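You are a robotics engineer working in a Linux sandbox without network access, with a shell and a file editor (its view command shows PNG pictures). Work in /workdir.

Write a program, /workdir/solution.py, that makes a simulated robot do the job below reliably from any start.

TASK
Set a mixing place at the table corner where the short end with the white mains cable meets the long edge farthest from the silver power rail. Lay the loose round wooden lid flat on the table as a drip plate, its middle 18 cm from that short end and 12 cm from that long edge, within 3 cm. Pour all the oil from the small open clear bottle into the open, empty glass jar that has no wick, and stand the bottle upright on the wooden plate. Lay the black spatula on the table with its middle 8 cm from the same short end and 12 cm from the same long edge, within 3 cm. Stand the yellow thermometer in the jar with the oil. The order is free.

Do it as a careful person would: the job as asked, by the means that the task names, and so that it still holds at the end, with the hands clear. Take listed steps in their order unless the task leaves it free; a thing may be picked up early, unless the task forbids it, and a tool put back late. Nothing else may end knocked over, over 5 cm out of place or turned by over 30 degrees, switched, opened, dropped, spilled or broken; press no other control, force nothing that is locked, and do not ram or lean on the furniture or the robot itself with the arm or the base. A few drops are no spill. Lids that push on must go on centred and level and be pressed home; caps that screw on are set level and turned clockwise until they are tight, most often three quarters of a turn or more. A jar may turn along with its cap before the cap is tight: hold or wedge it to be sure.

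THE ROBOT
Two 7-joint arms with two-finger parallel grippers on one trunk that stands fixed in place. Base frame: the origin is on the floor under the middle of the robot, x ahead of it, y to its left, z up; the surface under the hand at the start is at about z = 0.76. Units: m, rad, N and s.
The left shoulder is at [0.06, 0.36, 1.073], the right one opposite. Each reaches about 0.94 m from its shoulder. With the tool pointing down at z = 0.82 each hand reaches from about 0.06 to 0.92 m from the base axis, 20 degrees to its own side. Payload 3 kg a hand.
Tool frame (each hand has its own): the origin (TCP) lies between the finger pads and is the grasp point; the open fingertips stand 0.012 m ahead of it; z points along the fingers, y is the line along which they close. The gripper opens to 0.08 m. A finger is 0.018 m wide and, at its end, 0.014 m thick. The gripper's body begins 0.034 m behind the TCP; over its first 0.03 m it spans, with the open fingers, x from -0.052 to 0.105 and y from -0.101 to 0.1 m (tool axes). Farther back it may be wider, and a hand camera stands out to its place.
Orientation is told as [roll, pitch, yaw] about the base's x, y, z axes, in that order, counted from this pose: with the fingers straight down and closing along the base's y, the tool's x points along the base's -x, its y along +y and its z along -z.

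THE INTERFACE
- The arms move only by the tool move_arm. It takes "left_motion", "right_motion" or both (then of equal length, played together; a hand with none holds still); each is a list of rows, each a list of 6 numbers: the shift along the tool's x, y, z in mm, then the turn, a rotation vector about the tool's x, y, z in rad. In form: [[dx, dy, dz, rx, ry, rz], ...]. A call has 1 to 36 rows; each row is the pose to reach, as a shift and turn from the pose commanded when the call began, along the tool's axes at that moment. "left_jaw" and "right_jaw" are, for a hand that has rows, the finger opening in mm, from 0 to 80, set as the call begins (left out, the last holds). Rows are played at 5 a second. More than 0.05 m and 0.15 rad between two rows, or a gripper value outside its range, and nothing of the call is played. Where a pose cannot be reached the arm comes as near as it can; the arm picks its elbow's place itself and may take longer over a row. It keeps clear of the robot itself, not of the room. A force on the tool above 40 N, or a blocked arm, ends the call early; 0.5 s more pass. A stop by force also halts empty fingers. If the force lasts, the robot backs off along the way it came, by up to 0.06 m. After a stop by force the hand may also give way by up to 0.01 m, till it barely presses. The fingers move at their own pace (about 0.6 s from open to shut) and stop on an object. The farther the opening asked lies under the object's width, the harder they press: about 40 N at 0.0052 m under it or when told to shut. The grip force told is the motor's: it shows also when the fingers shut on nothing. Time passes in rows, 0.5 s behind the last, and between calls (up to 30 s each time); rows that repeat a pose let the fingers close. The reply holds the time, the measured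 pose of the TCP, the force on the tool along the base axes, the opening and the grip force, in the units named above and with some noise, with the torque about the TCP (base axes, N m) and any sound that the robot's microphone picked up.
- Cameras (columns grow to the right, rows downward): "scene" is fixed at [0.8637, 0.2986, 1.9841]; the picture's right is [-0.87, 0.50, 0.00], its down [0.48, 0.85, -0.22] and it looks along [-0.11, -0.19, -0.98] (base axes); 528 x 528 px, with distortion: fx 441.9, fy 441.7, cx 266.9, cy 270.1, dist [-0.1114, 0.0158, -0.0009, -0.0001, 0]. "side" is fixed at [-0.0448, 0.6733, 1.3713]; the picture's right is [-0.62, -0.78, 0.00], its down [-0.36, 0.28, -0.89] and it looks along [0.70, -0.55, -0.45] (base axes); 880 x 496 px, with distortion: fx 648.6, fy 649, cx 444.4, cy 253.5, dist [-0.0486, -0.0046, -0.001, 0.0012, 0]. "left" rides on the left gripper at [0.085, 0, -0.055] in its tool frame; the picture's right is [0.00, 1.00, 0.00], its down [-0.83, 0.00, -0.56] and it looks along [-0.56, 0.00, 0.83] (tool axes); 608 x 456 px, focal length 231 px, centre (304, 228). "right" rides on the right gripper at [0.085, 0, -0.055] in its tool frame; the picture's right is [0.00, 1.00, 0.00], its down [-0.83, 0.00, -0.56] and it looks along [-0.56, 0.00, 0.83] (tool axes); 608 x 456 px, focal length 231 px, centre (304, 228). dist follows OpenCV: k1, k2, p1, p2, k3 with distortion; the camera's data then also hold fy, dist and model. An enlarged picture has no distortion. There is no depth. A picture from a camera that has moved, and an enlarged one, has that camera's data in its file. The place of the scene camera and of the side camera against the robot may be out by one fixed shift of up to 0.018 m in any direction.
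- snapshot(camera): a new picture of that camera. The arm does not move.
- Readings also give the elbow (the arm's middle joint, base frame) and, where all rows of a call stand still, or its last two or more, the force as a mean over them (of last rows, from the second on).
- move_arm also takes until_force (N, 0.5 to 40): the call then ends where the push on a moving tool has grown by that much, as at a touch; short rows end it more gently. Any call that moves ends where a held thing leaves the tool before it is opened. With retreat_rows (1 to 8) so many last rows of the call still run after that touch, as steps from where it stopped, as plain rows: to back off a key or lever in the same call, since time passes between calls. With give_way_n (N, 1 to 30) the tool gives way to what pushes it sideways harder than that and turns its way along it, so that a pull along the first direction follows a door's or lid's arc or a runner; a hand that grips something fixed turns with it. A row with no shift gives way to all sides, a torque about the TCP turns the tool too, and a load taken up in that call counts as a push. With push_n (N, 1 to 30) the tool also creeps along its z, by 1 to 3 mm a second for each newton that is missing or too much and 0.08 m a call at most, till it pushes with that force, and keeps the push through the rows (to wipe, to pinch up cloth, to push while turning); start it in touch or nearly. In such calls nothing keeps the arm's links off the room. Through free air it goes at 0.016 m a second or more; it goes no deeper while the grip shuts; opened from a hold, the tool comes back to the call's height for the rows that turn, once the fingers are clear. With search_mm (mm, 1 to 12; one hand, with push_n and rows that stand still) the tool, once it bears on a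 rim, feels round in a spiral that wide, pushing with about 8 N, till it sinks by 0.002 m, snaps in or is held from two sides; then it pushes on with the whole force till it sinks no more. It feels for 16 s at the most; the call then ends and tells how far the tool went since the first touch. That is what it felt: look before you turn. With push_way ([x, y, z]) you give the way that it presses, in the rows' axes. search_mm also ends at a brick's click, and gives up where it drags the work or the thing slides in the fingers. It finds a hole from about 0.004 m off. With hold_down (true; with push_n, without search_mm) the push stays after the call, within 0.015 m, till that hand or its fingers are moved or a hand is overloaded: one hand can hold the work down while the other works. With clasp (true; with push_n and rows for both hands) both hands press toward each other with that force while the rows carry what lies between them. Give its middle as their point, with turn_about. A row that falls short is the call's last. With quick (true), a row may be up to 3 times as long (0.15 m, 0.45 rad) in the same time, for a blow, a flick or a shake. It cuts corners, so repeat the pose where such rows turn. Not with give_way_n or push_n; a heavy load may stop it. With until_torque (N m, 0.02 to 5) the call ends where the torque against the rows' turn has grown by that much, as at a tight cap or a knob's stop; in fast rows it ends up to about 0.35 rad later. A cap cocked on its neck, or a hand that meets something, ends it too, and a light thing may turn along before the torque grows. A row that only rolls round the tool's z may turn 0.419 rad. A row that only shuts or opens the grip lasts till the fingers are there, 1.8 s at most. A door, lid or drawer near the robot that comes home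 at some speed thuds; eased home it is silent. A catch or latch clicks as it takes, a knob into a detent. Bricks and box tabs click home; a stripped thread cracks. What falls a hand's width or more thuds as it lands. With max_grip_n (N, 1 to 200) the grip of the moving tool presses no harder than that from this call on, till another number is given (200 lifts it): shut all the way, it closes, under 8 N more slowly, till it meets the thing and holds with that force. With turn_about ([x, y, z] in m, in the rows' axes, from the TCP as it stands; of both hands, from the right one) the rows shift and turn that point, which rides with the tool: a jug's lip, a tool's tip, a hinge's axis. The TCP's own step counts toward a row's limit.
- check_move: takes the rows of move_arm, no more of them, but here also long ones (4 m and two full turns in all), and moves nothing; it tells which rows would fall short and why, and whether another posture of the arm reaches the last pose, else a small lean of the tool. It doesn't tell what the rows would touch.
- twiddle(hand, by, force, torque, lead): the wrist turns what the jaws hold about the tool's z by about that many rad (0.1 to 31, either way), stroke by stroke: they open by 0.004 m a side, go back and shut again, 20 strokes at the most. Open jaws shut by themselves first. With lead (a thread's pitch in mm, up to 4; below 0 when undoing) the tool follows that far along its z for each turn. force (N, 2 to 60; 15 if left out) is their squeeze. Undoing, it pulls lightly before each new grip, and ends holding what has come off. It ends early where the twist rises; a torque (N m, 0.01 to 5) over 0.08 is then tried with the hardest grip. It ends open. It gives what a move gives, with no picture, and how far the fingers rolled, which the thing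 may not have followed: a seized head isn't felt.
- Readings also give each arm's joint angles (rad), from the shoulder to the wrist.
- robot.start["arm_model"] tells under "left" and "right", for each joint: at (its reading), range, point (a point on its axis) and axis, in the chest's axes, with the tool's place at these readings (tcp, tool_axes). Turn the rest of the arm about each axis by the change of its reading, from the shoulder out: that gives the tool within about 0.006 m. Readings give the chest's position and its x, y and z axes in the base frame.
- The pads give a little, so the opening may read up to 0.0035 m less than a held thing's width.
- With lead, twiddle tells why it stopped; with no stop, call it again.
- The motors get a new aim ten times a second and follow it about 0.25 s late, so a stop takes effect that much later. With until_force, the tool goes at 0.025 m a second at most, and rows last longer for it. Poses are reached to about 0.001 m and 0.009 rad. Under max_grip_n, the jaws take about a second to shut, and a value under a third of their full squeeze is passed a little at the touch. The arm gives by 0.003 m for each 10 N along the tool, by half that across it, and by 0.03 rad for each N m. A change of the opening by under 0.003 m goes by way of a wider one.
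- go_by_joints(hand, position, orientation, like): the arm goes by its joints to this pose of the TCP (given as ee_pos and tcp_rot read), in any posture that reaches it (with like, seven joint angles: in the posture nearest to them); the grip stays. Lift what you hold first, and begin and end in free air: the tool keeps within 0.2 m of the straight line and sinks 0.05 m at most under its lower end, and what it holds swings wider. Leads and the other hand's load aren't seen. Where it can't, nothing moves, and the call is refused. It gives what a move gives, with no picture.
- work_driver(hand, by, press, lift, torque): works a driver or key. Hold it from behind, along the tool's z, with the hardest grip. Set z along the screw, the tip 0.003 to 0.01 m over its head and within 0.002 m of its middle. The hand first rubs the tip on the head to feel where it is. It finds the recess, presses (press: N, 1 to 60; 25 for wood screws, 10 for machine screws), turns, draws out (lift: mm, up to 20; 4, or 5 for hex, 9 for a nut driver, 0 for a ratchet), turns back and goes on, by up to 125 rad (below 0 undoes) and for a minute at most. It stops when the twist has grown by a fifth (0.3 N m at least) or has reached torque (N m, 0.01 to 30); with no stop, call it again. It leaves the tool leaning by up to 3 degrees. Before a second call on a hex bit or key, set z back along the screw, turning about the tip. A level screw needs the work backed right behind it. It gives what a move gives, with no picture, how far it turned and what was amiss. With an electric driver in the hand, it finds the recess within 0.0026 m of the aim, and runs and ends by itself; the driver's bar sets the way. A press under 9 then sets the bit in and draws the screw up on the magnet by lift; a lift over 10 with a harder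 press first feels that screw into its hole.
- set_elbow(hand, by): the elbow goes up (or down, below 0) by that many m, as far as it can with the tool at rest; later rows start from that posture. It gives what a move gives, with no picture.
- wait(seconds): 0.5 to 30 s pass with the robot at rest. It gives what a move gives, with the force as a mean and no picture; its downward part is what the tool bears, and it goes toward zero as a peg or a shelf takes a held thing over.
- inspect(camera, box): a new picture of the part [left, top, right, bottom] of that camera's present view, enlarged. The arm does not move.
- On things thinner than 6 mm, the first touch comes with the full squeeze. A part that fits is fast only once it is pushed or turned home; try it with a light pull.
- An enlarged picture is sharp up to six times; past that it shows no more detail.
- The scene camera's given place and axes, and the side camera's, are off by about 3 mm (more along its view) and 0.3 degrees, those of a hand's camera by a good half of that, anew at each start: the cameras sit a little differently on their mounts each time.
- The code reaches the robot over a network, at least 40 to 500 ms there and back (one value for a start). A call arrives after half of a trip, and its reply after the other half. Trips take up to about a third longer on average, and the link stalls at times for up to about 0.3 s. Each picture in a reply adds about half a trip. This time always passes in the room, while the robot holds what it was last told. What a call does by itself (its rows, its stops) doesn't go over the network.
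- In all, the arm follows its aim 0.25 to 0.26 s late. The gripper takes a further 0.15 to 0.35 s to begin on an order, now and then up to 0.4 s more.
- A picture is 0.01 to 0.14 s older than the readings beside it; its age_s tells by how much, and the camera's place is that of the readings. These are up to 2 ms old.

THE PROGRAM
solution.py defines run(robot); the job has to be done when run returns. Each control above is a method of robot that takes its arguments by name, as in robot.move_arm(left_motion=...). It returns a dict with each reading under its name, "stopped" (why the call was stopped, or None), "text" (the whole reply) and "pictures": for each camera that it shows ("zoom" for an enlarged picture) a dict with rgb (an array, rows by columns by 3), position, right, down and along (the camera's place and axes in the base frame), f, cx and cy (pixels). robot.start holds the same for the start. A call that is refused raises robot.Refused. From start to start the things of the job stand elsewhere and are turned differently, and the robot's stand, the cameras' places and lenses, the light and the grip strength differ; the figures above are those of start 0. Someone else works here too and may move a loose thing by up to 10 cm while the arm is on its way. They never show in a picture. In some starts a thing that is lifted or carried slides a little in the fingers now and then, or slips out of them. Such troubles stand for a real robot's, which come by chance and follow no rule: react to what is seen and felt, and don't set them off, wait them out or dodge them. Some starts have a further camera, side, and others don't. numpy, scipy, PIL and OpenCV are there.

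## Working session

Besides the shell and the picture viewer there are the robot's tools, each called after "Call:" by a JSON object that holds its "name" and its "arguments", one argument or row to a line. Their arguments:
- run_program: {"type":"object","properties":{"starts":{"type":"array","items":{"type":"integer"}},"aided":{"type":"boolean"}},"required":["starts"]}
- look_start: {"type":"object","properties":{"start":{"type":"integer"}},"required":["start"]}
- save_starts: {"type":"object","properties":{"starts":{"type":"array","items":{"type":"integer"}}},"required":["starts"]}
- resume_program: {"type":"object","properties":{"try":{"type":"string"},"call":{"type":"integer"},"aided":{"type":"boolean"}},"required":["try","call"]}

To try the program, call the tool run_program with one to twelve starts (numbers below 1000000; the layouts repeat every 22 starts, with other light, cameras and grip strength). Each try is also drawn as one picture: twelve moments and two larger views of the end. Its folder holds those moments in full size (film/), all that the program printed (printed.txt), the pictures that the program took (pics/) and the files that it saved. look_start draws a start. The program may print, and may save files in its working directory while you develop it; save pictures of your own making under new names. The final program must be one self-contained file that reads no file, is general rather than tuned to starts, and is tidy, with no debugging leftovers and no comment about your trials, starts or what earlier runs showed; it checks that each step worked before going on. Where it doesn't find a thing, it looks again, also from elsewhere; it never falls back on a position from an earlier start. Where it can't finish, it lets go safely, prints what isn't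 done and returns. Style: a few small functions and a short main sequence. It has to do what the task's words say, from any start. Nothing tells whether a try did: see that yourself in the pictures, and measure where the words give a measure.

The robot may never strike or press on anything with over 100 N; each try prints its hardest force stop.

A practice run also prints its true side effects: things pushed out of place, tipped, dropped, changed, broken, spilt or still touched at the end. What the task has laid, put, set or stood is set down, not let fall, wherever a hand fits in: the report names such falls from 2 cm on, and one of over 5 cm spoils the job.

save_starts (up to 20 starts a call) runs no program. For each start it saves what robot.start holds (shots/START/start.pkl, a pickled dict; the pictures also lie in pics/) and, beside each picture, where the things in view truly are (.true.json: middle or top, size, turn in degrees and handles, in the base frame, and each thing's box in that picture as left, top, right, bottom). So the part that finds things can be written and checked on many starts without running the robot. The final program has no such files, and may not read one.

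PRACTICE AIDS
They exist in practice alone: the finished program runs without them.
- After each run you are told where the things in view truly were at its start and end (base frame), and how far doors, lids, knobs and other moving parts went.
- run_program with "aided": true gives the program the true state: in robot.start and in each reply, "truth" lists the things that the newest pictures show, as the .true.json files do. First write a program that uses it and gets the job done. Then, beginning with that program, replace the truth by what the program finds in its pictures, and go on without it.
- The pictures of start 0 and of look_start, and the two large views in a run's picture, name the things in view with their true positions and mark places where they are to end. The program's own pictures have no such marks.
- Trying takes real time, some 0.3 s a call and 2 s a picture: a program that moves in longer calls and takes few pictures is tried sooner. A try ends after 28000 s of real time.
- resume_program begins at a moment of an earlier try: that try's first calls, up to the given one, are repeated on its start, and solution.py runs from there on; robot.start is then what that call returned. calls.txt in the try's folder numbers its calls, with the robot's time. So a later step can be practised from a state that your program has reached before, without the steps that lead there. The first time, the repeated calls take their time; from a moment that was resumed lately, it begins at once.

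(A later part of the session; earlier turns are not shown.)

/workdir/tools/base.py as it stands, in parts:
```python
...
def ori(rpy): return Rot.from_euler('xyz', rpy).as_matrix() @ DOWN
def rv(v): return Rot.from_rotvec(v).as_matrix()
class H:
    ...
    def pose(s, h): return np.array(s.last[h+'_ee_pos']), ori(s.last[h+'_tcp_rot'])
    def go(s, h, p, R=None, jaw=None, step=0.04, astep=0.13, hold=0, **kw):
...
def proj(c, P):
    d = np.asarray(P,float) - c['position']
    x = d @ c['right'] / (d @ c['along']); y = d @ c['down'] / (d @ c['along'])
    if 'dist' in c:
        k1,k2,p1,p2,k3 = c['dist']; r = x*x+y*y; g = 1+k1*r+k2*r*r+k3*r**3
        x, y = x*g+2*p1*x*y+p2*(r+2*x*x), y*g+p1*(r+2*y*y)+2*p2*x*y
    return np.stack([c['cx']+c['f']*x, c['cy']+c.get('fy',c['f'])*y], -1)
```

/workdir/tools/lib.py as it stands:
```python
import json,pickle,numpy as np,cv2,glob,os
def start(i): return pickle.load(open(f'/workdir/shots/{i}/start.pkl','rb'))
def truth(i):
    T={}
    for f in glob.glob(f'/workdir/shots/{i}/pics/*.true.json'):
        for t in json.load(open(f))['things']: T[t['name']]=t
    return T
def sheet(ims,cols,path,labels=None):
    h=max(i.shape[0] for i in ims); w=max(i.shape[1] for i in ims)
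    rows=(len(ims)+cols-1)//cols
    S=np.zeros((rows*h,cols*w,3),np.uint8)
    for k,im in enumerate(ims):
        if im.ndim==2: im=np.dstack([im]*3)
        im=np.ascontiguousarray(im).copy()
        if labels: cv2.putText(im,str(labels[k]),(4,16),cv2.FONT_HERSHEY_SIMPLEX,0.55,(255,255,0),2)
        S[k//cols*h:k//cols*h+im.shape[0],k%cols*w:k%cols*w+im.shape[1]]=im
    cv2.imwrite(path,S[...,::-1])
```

View /workdir/view/a.png

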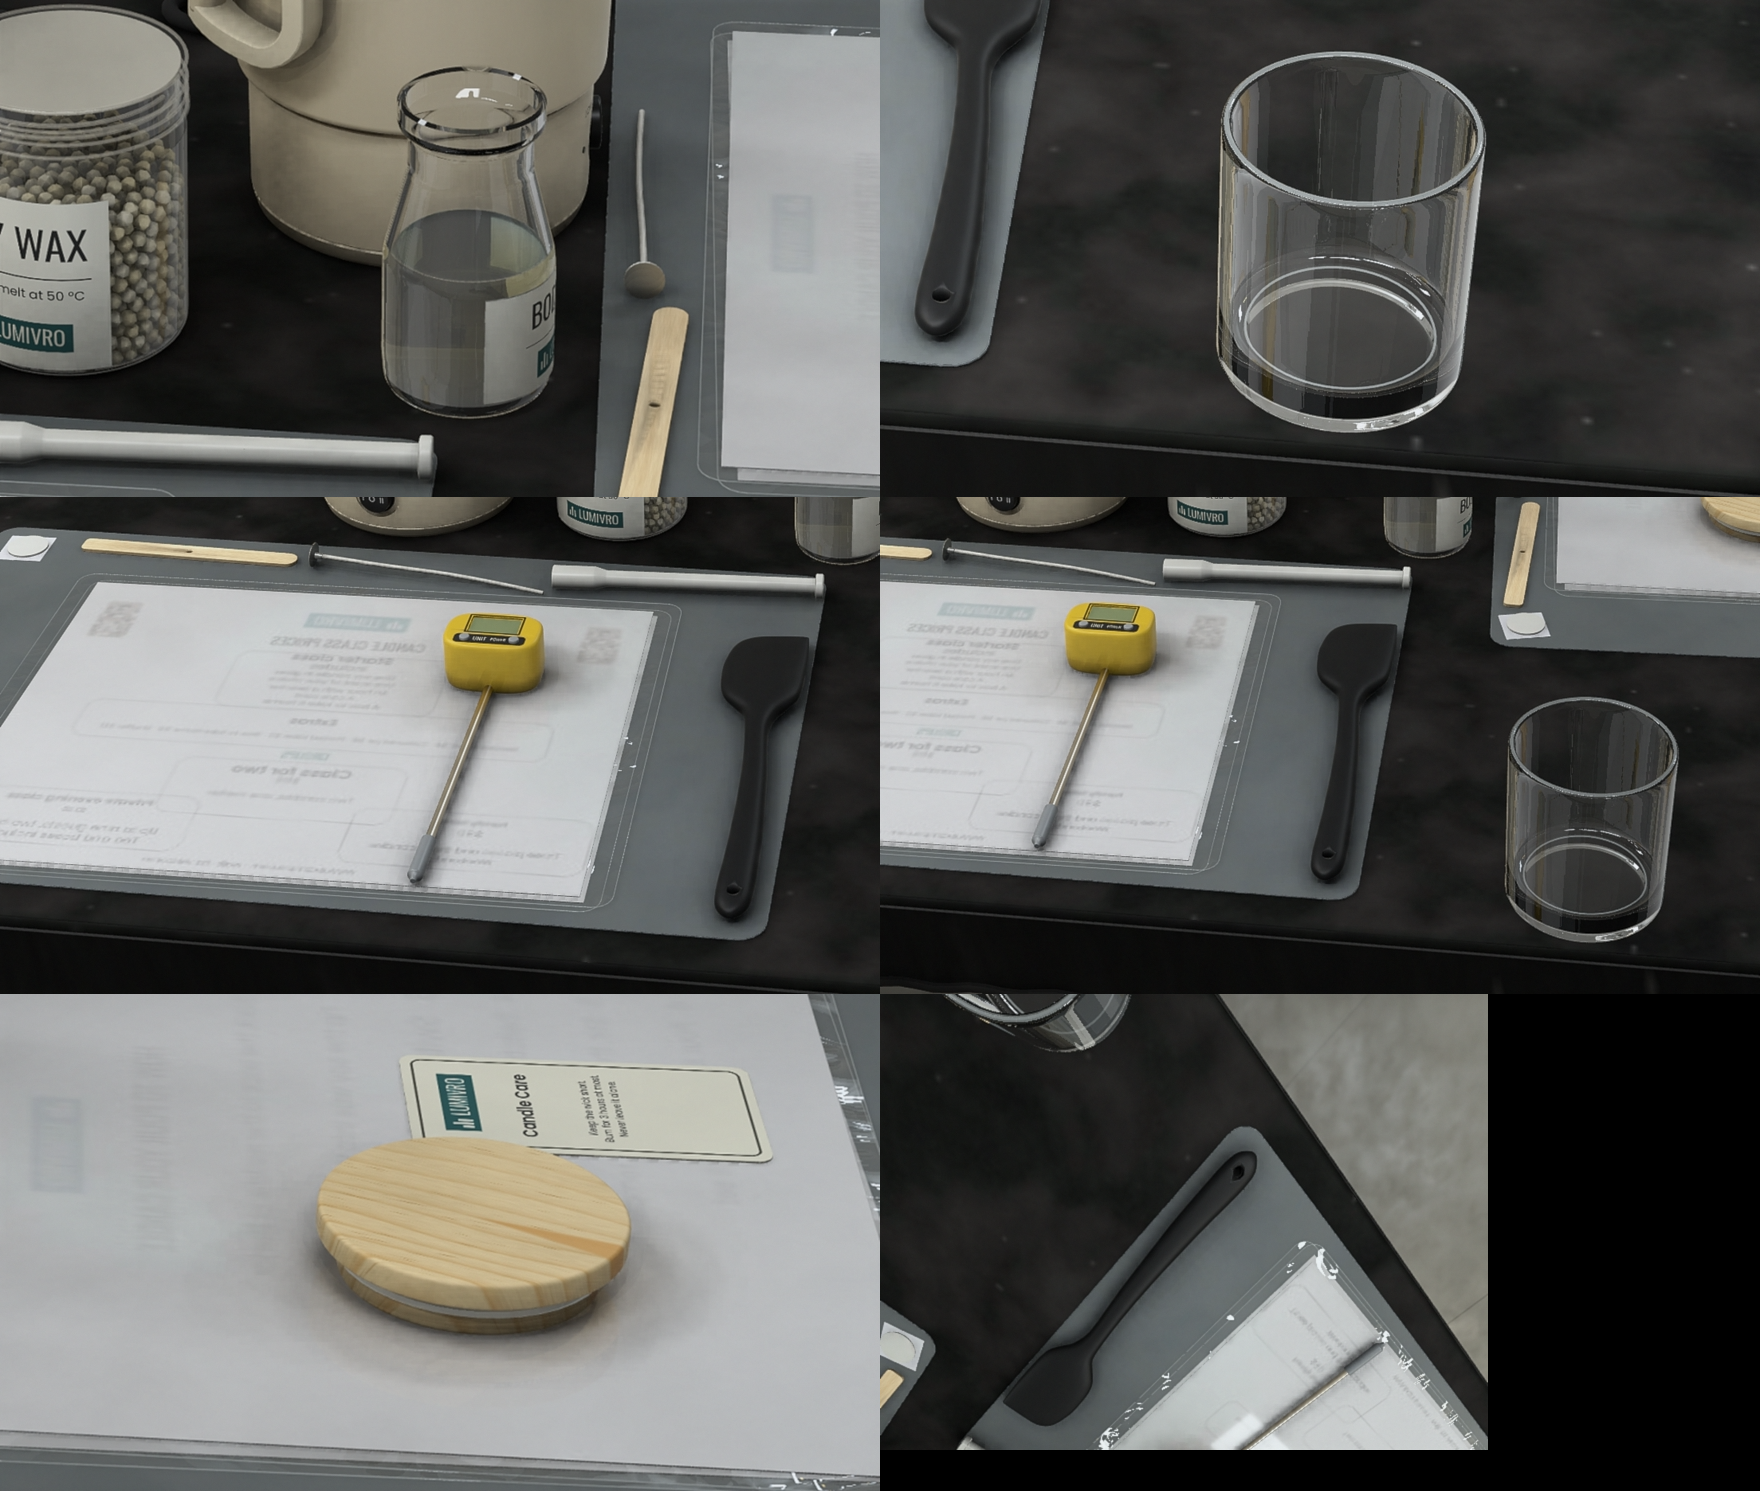

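View /workdir/view/b.png

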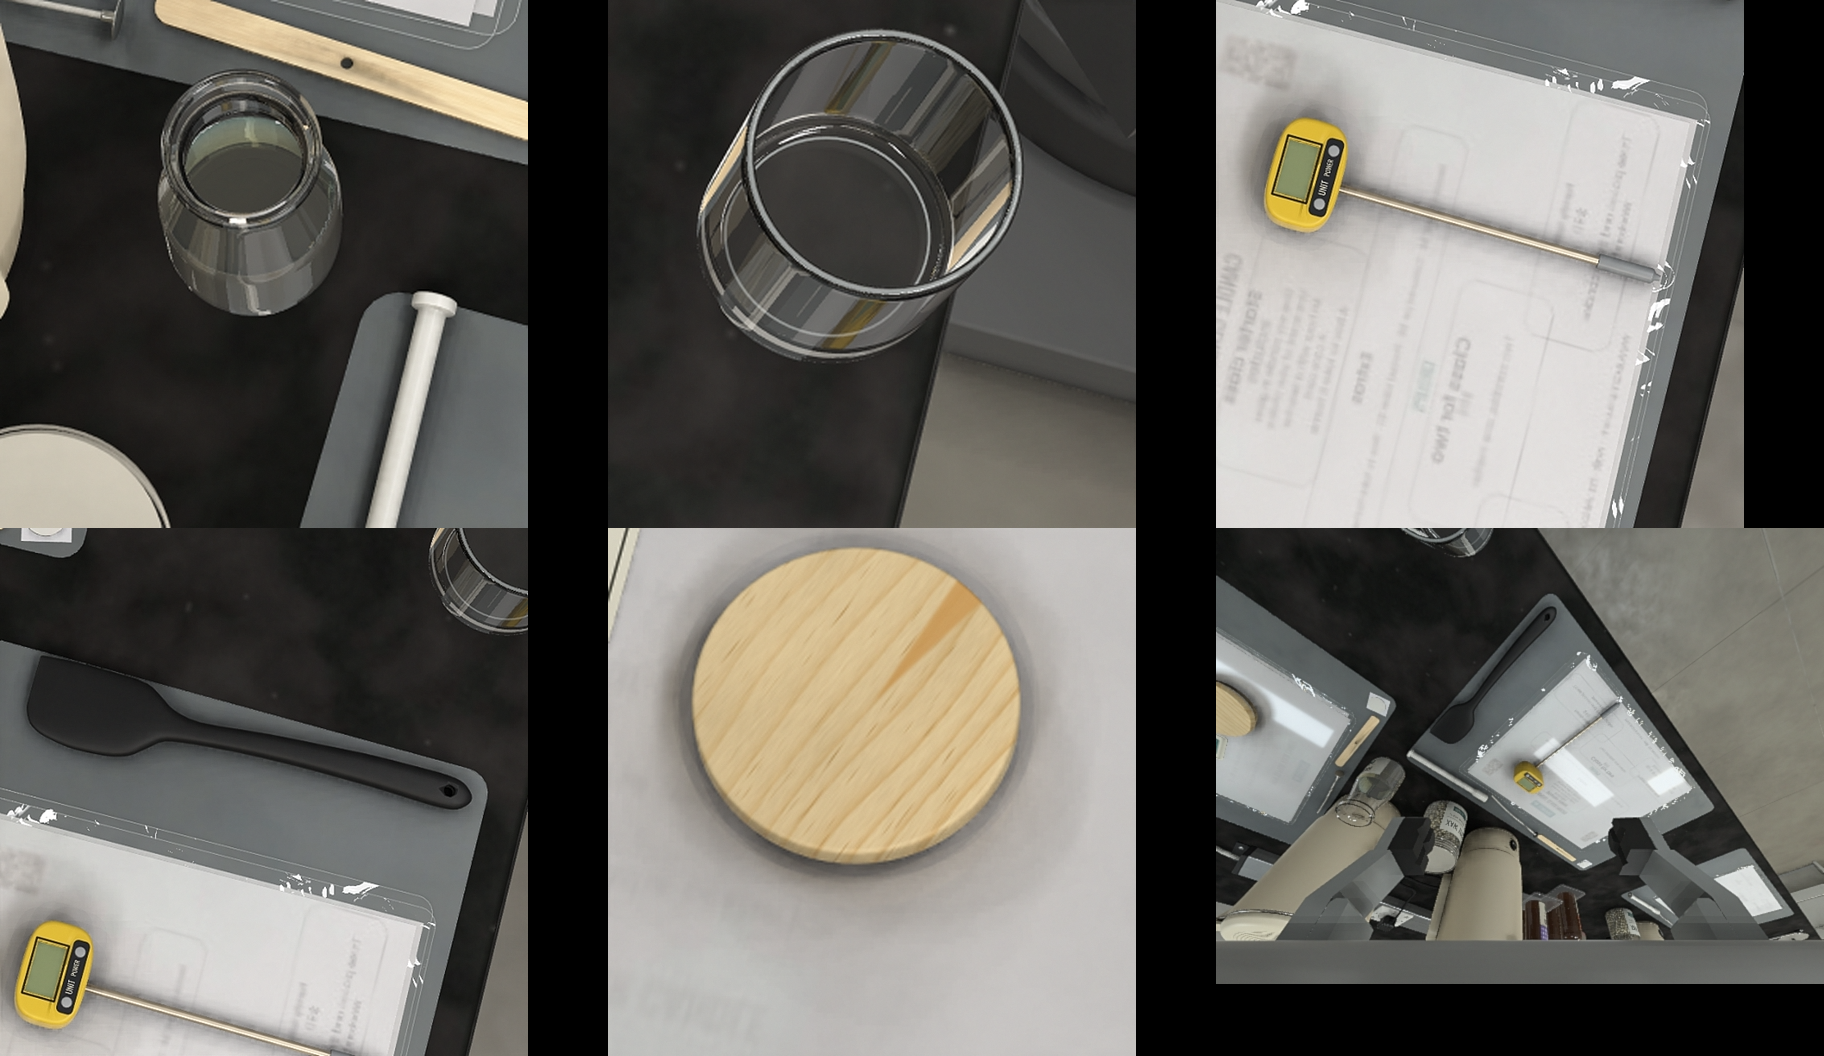

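```bash
cd /workdir; python3 - <<'E'
import sys; sys.path.insert(0,'tools')
from lib import *
ids=[3,8,9,13,17,19]
sheet([start(i)['pictures']['side']['rgb'] for i in ids],2,'view/a.png',ids)
def frame(T):
    t=T['class table']; a=np.radians(t['yaw']); u=-np.array([np.cos(a),np.sin(a)]); v=np.array([u[1],-u[0]])
    C=np.array(t['top'][:2])-u*0.96-v*0.32
    return C,u,v
for i in range(22):
    T=truth(i); s=start(i); C,u,v=frame(T)
    f=lambda n: np.round([(np.array(T[n]['centre'][:2])-C)@u,(np.array(T[n]['centre'][:2])-C)@v],3)
    print(i,np.round(C,3),*[f"{n[:6]}{f(n)}" for n in ['wooden lid','oil bottle','candle jar','spatula','thermometer','melter lid'] if n in T])
for i in range(40):
    s=start(i); print(i,s['left_ee_pos'],s['left_tcp_rot'],s['right_ee_pos'],s['right_tcp_rot'],s['pictures']['scene']['position'],s['pictures']['scene']['f'],s['pictures']['left']['f'],s['pictures']['left']['rgb'].shape,s['pictures']['scene']['rgb'].shape, s['chest position'])
E
```

```text
0 [ 0.262 -0.036] wooden[0.179 0.36 ] oil bo[0.37  0.314] candle[0.276 0.019] spatul[0.396 0.111] thermo[0.519 0.102] melter[0.387 0.429]
1 [ 0.333 -0.036] wooden[0.18  0.359] oil bo[0.37  0.314] candle[0.246 0.121] spatul[0.4   0.106] thermo[0.519 0.102]
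2 [ 0.297 -0.072] wooden[0.181 0.36 ] oil bo[0.371 0.314] candle[0.316 0.028] spatul[0.413 0.116] thermo[0.521 0.102]
3 [ 0.227 -0.071] wooden[0.179 0.36 ] oil bo[0.316 0.113] candle[0.304 0.024] spatul[0.393 0.118] thermo[0.519 0.102] melter[0.387 0.429]
4 [ 0.262 -0.036] wooden[0.179 0.36 ] oil bo[0.37  0.314] candle[0.29  0.022] spatul[0.407 0.08 ] thermo[0.519 0.102] melter[0.387 0.429]
5 [ 0.262 -0.036] wooden[0.179 0.36 ] oil bo[0.37  0.314] candle[0.301 0.04 ] spatul[0.397 0.105] thermo[0.519 0.102] melter[0.387 0.429]
6 [ 0.262 -0.107] wooden[0.181 0.36 ] oil bo[0.324 0.143] candle[0.304 0.041] spatul[0.396 0.111] thermo[0.521 0.102] melter[0.387 0.429]
7 [ 0.262 -0.036] wooden[0.179 0.36 ] oil bo[0.37  0.314] candle[0.276 0.08 ] spatul[0.408 0.123] thermo[0.519 0.102] melter[0.387 0.429]
8 [ 0.262 -0.036] wooden[0.179 0.36 ] oil bo[0.37  0.314] candle[0.332 0.169] spatul[0.408 0.123] thermo[0.519 0.102] melter[0.387 0.429]
9 [ 0.333 -0.036] wooden[0.179 0.36 ] oil bo[0.384 0.317] candle[0.312 0.017] spatul[0.408 0.123] thermo[0.519 0.102]
10 [ 0.262 -0.036] wooden[0.179 0.36 ] oil bo[0.37  0.314] candle[0.314 0.106] spatul[0.41  0.075] thermo[0.519 0.102] melter[0.6   0.338]
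11 [ 0.297 -0.001] wooden[0.181 0.36 ] oil bo[0.37  0.314] candle[0.279 0.075] spatul[0.401 0.126] thermo[0.521 0.102] melter[0.389 0.429]
12 [ 0.227 -0.072] wooden[0.18  0.359] oil bo[0.371 0.314] candle[0.307 0.081] spatul[0.392 0.126] thermo[0.52  0.101] melter[0.388 0.428]
13 [ 0.227 -0.072] wooden[0.18  0.359] oil bo[0.371 0.314] candle[0.326 0.163] spatul[0.408 0.122] thermo[0.52  0.101] melter[0.6   0.336]
14 [ 0.227 -0.071] wooden[0.179 0.36 ] oil bo[0.37  0.314] candle[0.298 0.043] spatul[0.396 0.086] thermo[0.519 0.102] melter[0.599 0.337]
15 [ 0.227 -0.071] wooden[0.179 0.36 ] oil bo[0.37  0.314] candle[0.292 0.047] spatul[0.413 0.096] thermo[0.519 0.102] melter[0.599 0.337]
16 [ 0.262 -0.036] wooden[0.179 0.36 ] oil bo[0.37  0.314] candle[0.309 0.053] spatul[0.41  0.108] thermo[0.52  0.102] melter[0.387 0.429]
17 [ 0.297 -0.001] wooden[0.181 0.36 ] oil bo[0.27  0.167] candle[0.319 0.012] spatul[0.408 0.123] thermo[0.521 0.102] melter[0.389 0.429]
18 [ 0.262 -0.036] wooden[0.179 0.36 ] oil bo[0.37  0.314] candle[0.27  0.068] spatul[0.401 0.085] thermo[0.52  0.102] melter[0.6   0.338]
19 [ 0.46 -0.29] wooden[0.18 0.36] oil bo[0.37  0.315] candle[0.296 0.048] spatul[0.419 0.113] thermo[0.52  0.102] melter[0.6   0.338]
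20 [ 0.297 -0.001] wooden[0.181 0.36 ] oil bo[0.226 0.14 ] candle[0.255 0.048] spatul[0.408 0.123] thermo[0.52  0.102] melter[0.388 0.43 ]
21 [ 0.262 -0.036] wooden[0.179 0.36 ] oil bo[0.37  0.314] candle[0.306 0.035] spatul[0.401 0.086] thermo[0.52  0.102] melter[0.387 0.429]
0 [0.4975, 0.1986, 1.1415] [0.0, 0.0, 0.0] [0.6147, -0.1753, 1.1239] [0.0, 0.0, 0.0] [0.8637 0.2986 1.9841] 441.9 230.9 (456, 608, 3) (528, 528, 3) [0.0, -0.0, 1.0731]
1 [0.5816, 0.2233, 1.128] [0.0, 0.0, 0.0] [0.5963, -0.3137, 1.1133] [0.0, 0.0, 0.0] [ 0.9368 -0.0083  2.0557] 437.5 230.9 (456, 608, 3) (528, 528, 3) [0.0, 0.0001, 1.0731]
2 [0.6264, 0.2856, 1.1653] [0.0, 0.0, 0.0] [0.5309, -0.2818, 1.1354] [0.0, 0.0, 0.0] [ 0.6091 -0.0205  2.016 ] 400.1 230.9 (456, 608, 3) (528, 528, 3) [0.0001, 0.0, 1.073]
3 [0.4581, 0.2571, 1.1311] [0.0, 0.0, 0.0] [0.6422, -0.2198, 1.1778] [0.0, 0.0, 0.0] [0.6701 0.2052 2.0504] 411.2 230.9 (456, 608, 3) (528, 528, 3) [0.0001, 0.0001, 1.073]
4 [0.4728, 0.2345, 1.1646] [0.0, 0.0, 0.0] [0.6337, -0.2903, 1.1765] [0.0, 0.0, 0.0] [ 0.9506 -0.046   1.9833] 454.4 230.9 (456, 608, 3) (528, 528, 3) [0.0, -0.0001, 1.0732]
5 [0.6064, 0.3259, 1.2049] [0.0, 0.0, 0.0] [0.5403, -0.2312, 1.1502] [0.0, 0.0, 0.0] [0.8829 0.2633 2.0265] 416.4 230.9 (456, 608, 3) (528, 528, 3) [-0.0001, -0.0001, 1.073]
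6 [0.5124, 0.2387, 1.1185] [0.0, 0.0, 0.0] [0.4907, -0.2228, 1.1327] [0.0, 0.0, 0.0] [0.7833 0.2796 1.9674] 443.7 230.9 (456, 608, 3) (528, 528, 3) [0.0001, -0.0001, 1.0728]
7 [0.5382, 0.3037, 1.1217] [0.0, 0.0, 0.0] [0.6143, -0.3068, 1.2186] [-0.002, -0.002, 0.0] [1.0067 0.2162 2.0465] 397.1 230.9 (456, 608, 3) (528, 528, 3) [0.0001, -0.0, 1.0729]
8 [0.5322, 0.1823, 1.1498] [0.0, 0.0, 0.0] [0.4905, -0.2126, 1.1717] [0.0, 0.0, 0.0] [0.8622 0.1935 2.0316] 421.2 230.9 (456, 608, 3) (528, 528, 3) [-0.0001, -0.0, 1.073]
9 [0.6036, 0.3377, 1.1557] [0.0, 0.0, 0.0] [0.5291, -0.1653, 1.1896] [0.0, 0.0, 0.0] [1.1735 0.2103 1.9971] 368.7 230.9 (456, 608, 3) (528, 528, 3) [-0.0002, -0.0, 1.073]
10 [0.5852, 0.3117, 1.1715] [0.0, 0.0, 0.0] [0.5081, -0.1635, 1.1575] [0.0, 0.0, 0.0] [0.7915 0.1175 2.0684] 390.8 230.9 (456, 608, 3) (528, 528, 3) [-0.0002, 0.0002, 1.0731]
11 [0.5028, 0.2148, 1.1101] [0.0, 0.0, 0.0] [0.6162, -0.2019, 1.1559] [0.0, 0.0, 0.0] [1.1054 0.2582 1.9259] 378.6 230.9 (456, 608, 3) (528, 528, 3) [-0.0001, 0.0001, 1.0728]
12 [0.5849, 0.2013, 1.1116] [0.0, 0.0, 0.0] [0.5621, -0.2213, 1.1846] [0.0, 0.0, 0.0] [ 0.842  -0.0664  2.0361] 449.8 230.9 (456, 608, 3) (528, 528, 3) [0.0, -0.0001, 1.0729]
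13 [0.5195, 0.204, 1.1617] [0.0, 0.0, 0.0] [0.5796, -0.3079, 1.1974] [0.0, 0.0, 0.0] [1.0765 0.0394 1.9895] 402.0 230.9 (456, 608, 3) (528, 528, 3) [0.0001, 0.0, 1.0731]
14 [0.6394, 0.2477, 1.1282] [0.0, 0.0, 0.0] [0.5971, -0.2372, 1.1505] [0.0, 0.0, 0.0] [ 0.9226 -0.1623  2.0072] 401.4 230.9 (456, 608, 3) (528, 528, 3) [-0.0001, -0.0, 1.0729]
15 [0.5327, 0.177, 1.1603] [0.0, 0.0, 0.0] [0.5417, -0.2239, 1.1743] [0.0, 0.0, 0.0] [ 0.7562 -0.1077  1.9988] 417.1 230.9 (456, 608, 3) (528, 528, 3) [0.0, 0.0001, 1.073]
16 [0.6072, 0.2301, 1.2076] [0.0, 0.0, 0.0] [0.5264, -0.1515, 1.1315] [0.0, 0.0, 0.0] [1.0553 0.1779 2.0505] 388.3 230.9 (456, 608, 3) (528, 528, 3) [0.0, -0.0, 1.073]
17 [0.5742, 0.2766, 1.1575] [0.0, 0.0, 0.0] [0.5925, -0.1155, 1.1789] [0.0, 0.0, 0.0] [1.0961 0.23   1.995 ] 388.9 230.9 (456, 608, 3) (528, 528, 3) [0.0, -0.0, 1.073]
18 [0.5942, 0.2363, 1.1375] [0.0, 0.0, 0.0] [0.6037, -0.2807, 1.1532] [0.0, 0.0, 0.0] [ 0.8107 -0.0313  2.0519] 397.3 230.9 (456, 608, 3) (528, 528, 3) [0.0, 0.0, 1.073]
19 [0.5032, 0.2529, 1.1973] [0.0, 0.0, 0.0] [0.5941, -0.295, 1.2153] [0.0, 0.0, 0.0] [ 0.8699 -0.1073  1.9283] 394.5 230.9 (456, 608, 3) (528, 528, 3) [-0.0, 0.0001, 1.0731]
20 [0.5082, 0.2285, 1.2052] [0.0, 0.0, 0.0] [0.6408, -0.2305, 1.2104] [0.0, 0.0, 0.0] [0.7048 0.1019 2.0791] 401.5 230.9 (456, 608, 3) (528, 528, 3) [0.0001, 0.0001, 1.073]
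21 [0.4947, 0.2712, 1.2138] [0.0, 0.0, 0.0] [0.6428, -0.1794, 1.1184] [0.0, 0.0, 0.0] [0.6461 0.1754 2.0727] 374.3 230.9 (456, 608, 3) (528, 528, 3) [0.0001, 0.0, 1.0731]
22 [0.5486, 0.329, 1.1966] [0.0, 0.0, 0.0] [0.5602, -0.2237, 1.138] [0.0, 0.0, 0.0] [ 1.0049 -0.0045  2.0017] 436.5 230.9 (456, 608, 3) (528, 528, 3) [-0.0001, 0.0, 1.073]
23 [0.5228, 0.1859, 1.115] [0.0, 0.0, 0.0] [0.5124, -0.1513, 1.128] [0.0, 0.0, 0.0] [0.9653 0.2716 2.0391] 406.1 230.9 (456, 608, 3) (528, 528, 3) [-0.0001, -0.0001, 1.0729]
24 [0.5815, 0.1909, 1.1132] [0.0, 0.0, 0.0] [0.5385, -0.1789, 1.1367] [0.0, 0.0, 0.0] [ 0.6024 -0.161   1.9908] 435.6 230.9 (456, 608, 3) (528, 528, 3) [-0.0, -0.0, 1.073]
25 [0.5584, 0.1841, 1.1786] [0.0, 0.0, 0.0] [0.5543, -0.2134, 1.1131] [0.0, 0.0, 0.0] [ 0.8553 -0.0759  2.0412] 417.0 230.9 (456, 608, 3) (528, 528, 3) [0.0002, -0.0, 1.0731]
26 [0.6203, 0.3065, 1.1362] [0.0, 0.0, 0.0] [0.5286, -0.2201, 1.1726] [0.0, 0.0, 0.0] [0.9587 0.1855 1.9779] 395.2 230.9 (456, 608, 3) (528, 528, 3) [0.0001, -0.0002, 1.073]
27 [0.6175, 0.3285, 1.1701] [0.0, 0.0, 0.0] [0.6242, -0.1973, 1.1192] [0.0, 0.0, 0.0] [0.8411 0.1833 2.0268] 395.1 230.9 (456, 608, 3) (528, 528, 3) [0.0001, -0.0002, 1.0729]
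28 [0.5345, 0.1671, 1.1644] [0.0, 0.0, 0.0] [0.5489, -0.2251, 1.1622] [0.0, 0.0, 0.0] [ 1.0654 -0.0053  1.9512] 415.0 230.9 (456, 608, 3) (528, 528, 3) [0.0002, -0.0001, 1.0732]
29 [0.6221, 0.3073, 1.2127] [0.0, 0.0, 0.0] [0.5168, -0.2007, 1.1919] [0.0, 0.0, 0.0] [0.4668 0.0365 2.0421] 399.0 230.9 (456, 608, 3) (528, 528, 3) [-0.0, -0.0, 1.073]
30 [0.5887, 0.2275, 1.134] [0.0, 0.0, 0.0] [0.6321, -0.2707, 1.1312] [0.0, 0.0, 0.0] [ 1.0096 -0.0026  2.0048] 425.6 230.9 (456, 608, 3) (528, 528, 3) [-0.0, -0.0001, 1.0729]
31 [0.4492, 0.2769, 1.1401] [0.0, 0.0, 0.0] [0.5736, -0.2082, 1.2105] [0.0, 0.0, 0.0] [0.7562 0.014  2.0695] 387.8 230.9 (456, 608, 3) (528, 528, 3) [-0.0002, -0.0001, 1.0729]
32 [0.5871, 0.3303, 1.1837] [0.0, 0.0, 0.0] [0.5143, -0.1735, 1.1876] [0.0, 0.0, 0.0] [0.5989 0.1575 2.0587] 388.2 230.9 (456, 608, 3) (528, 528, 3) [0.0002, 0.0001, 1.0729]
33 [0.5596, 0.3542, 1.1562] [0.0, 0.0, 0.0] [0.4997, -0.2046, 1.1753] [0.0, 0.0, 0.0] [0.6497 0.1937 2.0108] 388.4 230.9 (456, 608, 3) (528, 528, 3) [0.0, 0.0001, 1.0729]
34 [0.5728, 0.1783, 1.1402] [0.0, 0.0, 0.0] [0.4727, -0.2423, 1.1566] [0.0, 0.0, 0.0] [ 0.9566 -0.1648  1.9878] 456.3 230.9 (456, 608, 3) (528, 528, 3) [0.0, 0.0002, 1.073]
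35 [0.5318, 0.2023, 1.1256] [0.0, 0.0, 0.0] [0.6118, -0.2884, 1.1991] [0.0, 0.0, 0.0] [0.8824 0.1447 2.038 ] 396.8 230.9 (456, 608, 3) (528, 528, 3) [0.0002, 0.0001, 1.073]
36 [0.5073, 0.1766, 1.2166] [0.0, 0.0, 0.0] [0.4715, -0.2083, 1.2063] [0.0, 0.0, 0.0] [1.0251 0.0033 2.0356] 429.1 230.9 (456, 608, 3) (528, 528, 3) [0.0001, 0.0001, 1.073]
37 [0.5441, 0.2727, 1.1684] [0.0, 0.0, 0.0] [0.5883, -0.2577, 1.1663] [0.0, 0.0, 0.0] [0.7877 0.2357 1.9829] 438.5 230.9 (456, 608, 3) (528, 528, 3) [-0.0001, 0.0, 1.073]
38 [0.6114, 0.3347, 1.2114] [0.0, 0.0, 0.0] [0.5496, -0.1947, 1.1894] [0.0, 0.0, 0.0] [0.914  0.039  2.0852] 432.8 230.9 (456, 608, 3) (528, 528, 3) [0.0001, 0.0, 1.073]
39 [0.6118, 0.3384, 1.1416] [0.0, 0.0, 0.0] [0.5575, -0.1775, 1.12] [0.0, 0.0, 0.0] [1.1751 0.2732 2.3193] 479.2 230.9 (456, 608, 3) (528, 528, 3) [-0.0001, -0.0001, 1.0729]
```

View /workdir/view/a.png

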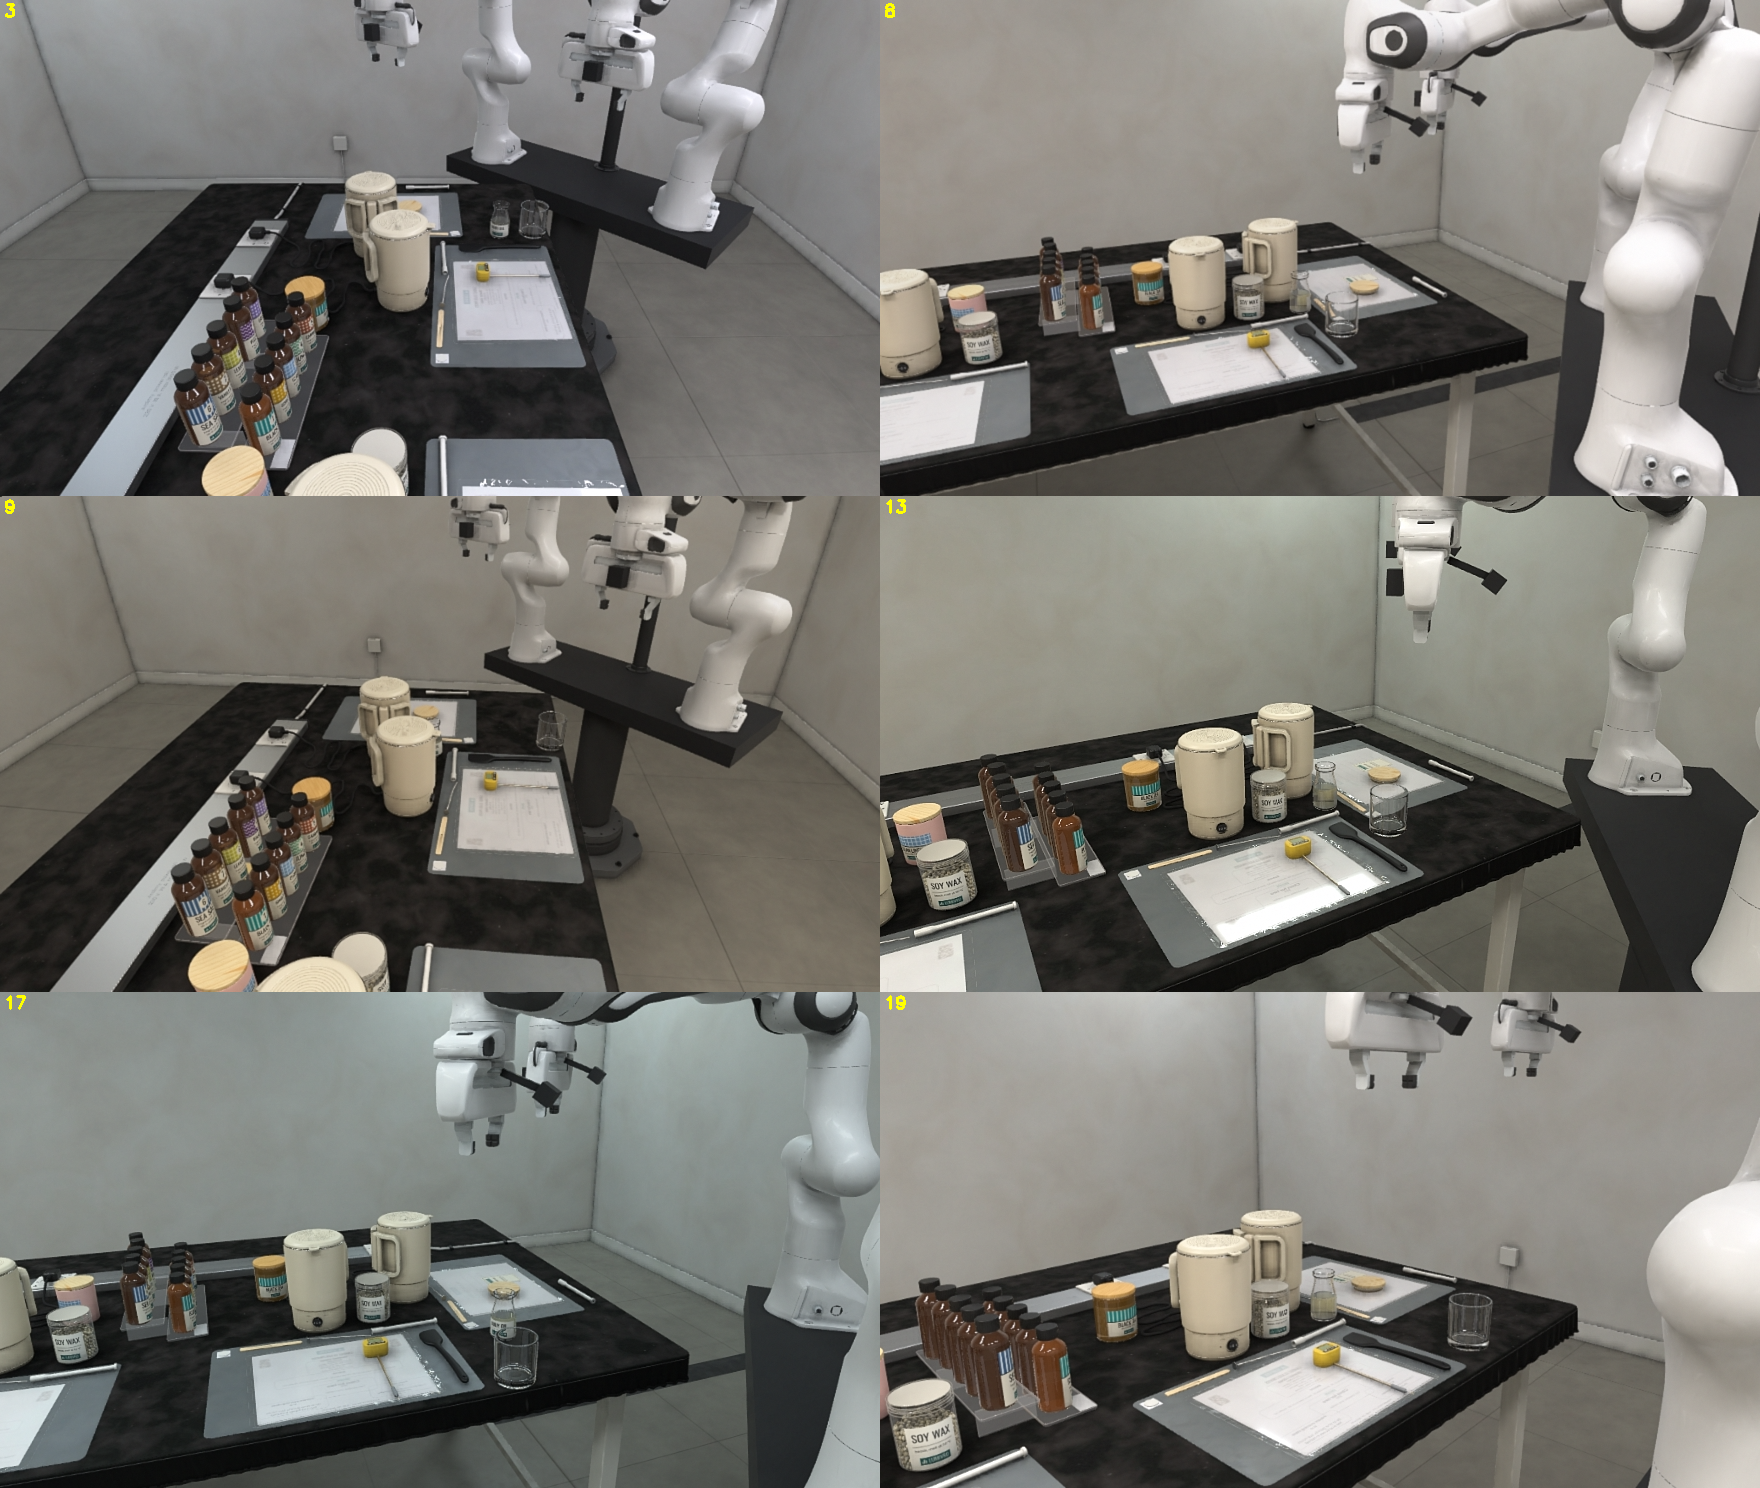

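```bash
cd /workdir; cat > tools/e2.py <<'E'
def run(robot):
    h = H(robot)
    c = robot.start['pictures']['side']
    out = []
    P = np.array([0.68, 0.1, 1.1])
    az = np.arctan2(*(P - c['position'])[[1,0]])
    h.go('right', [0.4,-0.45,1.15], ori([0,0,0]))
    for yaw, jaw in [(az+np.pi/2, 80), (az, 80), (az, 40)]:
        R = ori([0,0,yaw])
        # make the tool's z square to the line of sight
        d = P+[0,0,0.06]-c['position']; d/=np.linalg.norm(d)
        el = np.arcsin(-d[2]); R = rv(np.array([-np.sin(az),np.cos(az),0])*el) @ R
        h.go('left', P, R, jaw=jaw, hold=3)
        u = proj(c, P - R[:,2]*0.1); s = 0.17*c['f']/np.linalg.norm(P-c['position'])
        z = robot.inspect(camera='side', box=[int(u[0]-s), max(0,int(u[1]-s)), int(u[0]+s), int(u[1]+s)])
        out.append((h.pose('left'), z['pictures']['zoom']))
        u = proj(c, P - R[:,2]*0.03); s = 0.07*c['f']/np.linalg.norm(P-c['position'])
        z = robot.inspect(camera='side', box=[int(u[0]-s), max(0,int(u[1]-s)), int(u[0]+s), int(u[1]+s)])
        out.append((h.pose('left'), z['pictures']['zoom']))
    pickle.dump(out, open('hand.pkl','wb'))
E
cat tools/base.py tools/e2.py > solution.py
```

```text
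(no output)
```

Call:
{"name": "run_program", "arguments": {
  "starts": [0]
}}

```text
start 0: the program ran to its end; ended at 14 s after 10 calls; force stops 0; side effects: none; picture: runs/005_start0/film.png
truly, at the start (base frame, m): wooden lid middle [0.643, -0.163, 0.771], turned -135.0 degrees; class table top [1.167, 0.417, 0.76], turned -135.0 degrees; oil bottle middle [0.746, 0.004, 0.805], turned -43.0 degrees; candle jar middle [0.47, 0.146, 0.8], turned 145.0 degrees; spatula middle [0.62, 0.166, 0.765], turned -45.0 degrees; thermometer middle [0.701, 0.26, 0.775], turned -135.0 degrees; jar top [0.47, 0.146, 0.77], turned 145.0 degrees; bottle stand middle [1.203, 0.217, 0.78], turned 147.0 degrees; melter lid middle [0.839, -0.065, 0.938], turned -127.0 degrees; laminated menu middle [0.686, -0.194, 0.761], turned -43.0 degrees; laminated guide middle [0.689, -0.195, 0.762], turned -44.0 degrees; work mat middle [0.698, -0.194, 0.76], turned -43.0 degrees; care card middle [0.681, -0.248, 0.762], turned -43.0 degrees; wick tube middle [0.496, -0.243, 0.766], turned -132.0 degrees; melter handle middle [0.848, 0.005, 0.875], turned to 0.0 degrees (shut 0.0, open 132.0); melter heat switch middle [0.812, -0.101, 0.784], turned to -0.0 degrees (shut 0.0, open 14.0)
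truly, at the end (base frame, m): wooden lid middle [0.643, -0.163, 0.771], turned -135.0 degrees; class table top [1.167, 0.417, 0.76], turned -135.0 degrees; oil bottle middle [0.746, 0.004, 0.805], turned -43.0 degrees; candle jar middle [0.47, 0.146, 0.8], turned 145.0 degrees; spatula middle [0.62, 0.166, 0.765], turned -45.0 degrees; thermometer middle [0.701, 0.26, 0.775], turned -135.0 degrees; jar top [0.47, 0.146, 0.77], turned 145.0 degrees; bottle stand middle [1.203, 0.217, 0.78], turned 147.0 degrees; melter lid middle [0.839, -0.065, 0.938], turned -127.0 degrees; melter handle middle [0.848, 0.005, 0.875], turned to 0.0 degrees (shut 0.0, open 132.0); melter lid middle [0.925, 0.15, 0.938], turned 124.0 degrees; screw lid middle [0.844, 0.073, 0.84], turned -152.0 degrees; melter handle middle [0.93, 0.08, 0.875], turned to 0.0 degrees (shut 0.0, open 132.0); wick tube middle [0.757, 0.095, 0.767], turned -42.0 degrees; melter handle middle [0.904, -0.037, 0.875], turned to 0.0 degrees (shut 0.0, open 132.0); wax jar middle [0.844, 0.073, 0.802], turned -152.0 degrees
truly, parts that move: melter handle turns from 0 (shut) to 132 (open) degrees: 0 at the start, 0 to 0 on the way, 0 at the end; melter heat switch turns from 0 (shut) to 14 (open) degrees: -0 at the start, -0 to -0 on the way, -0 at the end; melter handle turns from 0 (shut) to 132 (open) degrees: 0 at the start, 0 to 0 on the way, 0 at the end; melter handle turns from 0 (shut) to 132 (open) degrees: 0 at the start, 0 to 0 on the way, 0 at the end; melter handle turns from 0 (shut) to 132 (open) degrees: 0 at the start, 0 to 0 on the way, 0 at the end
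right go [ 0.4  -0.45  1.15] err [-0.6  1.4 -0.3] 0.004 None F [0.8, 0.1, -0.2] gap 0.0799 q [0.003, -0.682, -0.209, 2.485, -0.131, 1.328, -0.129] []
left go [0.68 0.1  1.1 ] err [-1.3  0.3  0.2] 0.003 None F [-0.3, -0.9, 0.1] gap 0.0799 q [0.283, 0.567, 0.199, 1.161, -0.152, 1.644, 1.372] []
left go [0.68 0.1  1.1 ] err [ 1.1  0.  -0.2] 0.004 None F [0.2, -0.2, 0.0] gap 0.0799 q [0.148, 0.599, 0.407, 1.145, -0.262, 1.66, -0.15] []
left go [0.68 0.1  1.1 ] err [ 0.3 -0.2  0.4] 0.004 None F [0.6, 0.3, -0.1] gap 0.0402 q [0.147, 0.595, 0.408, 1.148, -0.262, 1.66, -0.15] []
```

```bash
cd /workdir; ls runs/005_start0; python3 - <<'E'
import sys; sys.path.insert(0,'tools')
from lib import *; from base import *
D=pickle.load(open('runs/005_start0/hand.pkl','rb'))
ims=[]
for k,((p,R),c) in enumerate(D):
    if k==4: continue
    ax=0 if k<2 else 1
    big = k%2==0
    s=0.0005 if big else 0.0003
    a=np.arange(-0.15,0.15,s) if big else np.arange(-0.075,0.105,s); z=np.arange(-0.27,0.03,s) if big else np.arange(-0.15,0.03,s)
    A,Z=np.meshgrid(a,z)
    P=p+A[...,None]*R[:,ax]+Z[...,None]*R[:,2]
    uv=proj(c,P).astype(np.float32)
    im=cv2.remap(c['rgb'],uv[...,0],uv[...,1],cv2.INTER_LINEAR)
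    o=im.copy()
    st=0.02 if big else 0.01
    for g in np.arange(-0.3,0.3,st):
        x=int(round((g-a[0])/s)); y=int(round((g-z[0])/s))
        cv2.line(o,(x,0),(x,999),(255,0,0) if abs(g)<1e-6 else (0,255,255),1); cv2.line(o,(0,y),(999,y),(255,0,0) if abs(g)<1e-6 else (0,255,255),1)
    im=cv2.addWeighted(im,.7,o,.3,0)
    for g in np.arange(-0.3,0.3,st*2):
        x=int(round((g-a[0])/s)); y=int(round((g-z[0])/s))
        cv2.putText(im,f'{g*1000:.0f}',(x-10,590),0,.4,(255,255,0)); cv2.putText(im,f'{g*1000:.0f}',(2,y),0,.4,(255,255,0))
    ims.append(im)
sheet(ims,3,'view/a.png')
E
```

```text
calls.txt
film
film.png
hand.pkl
pics
printed.txt
solution.py
```

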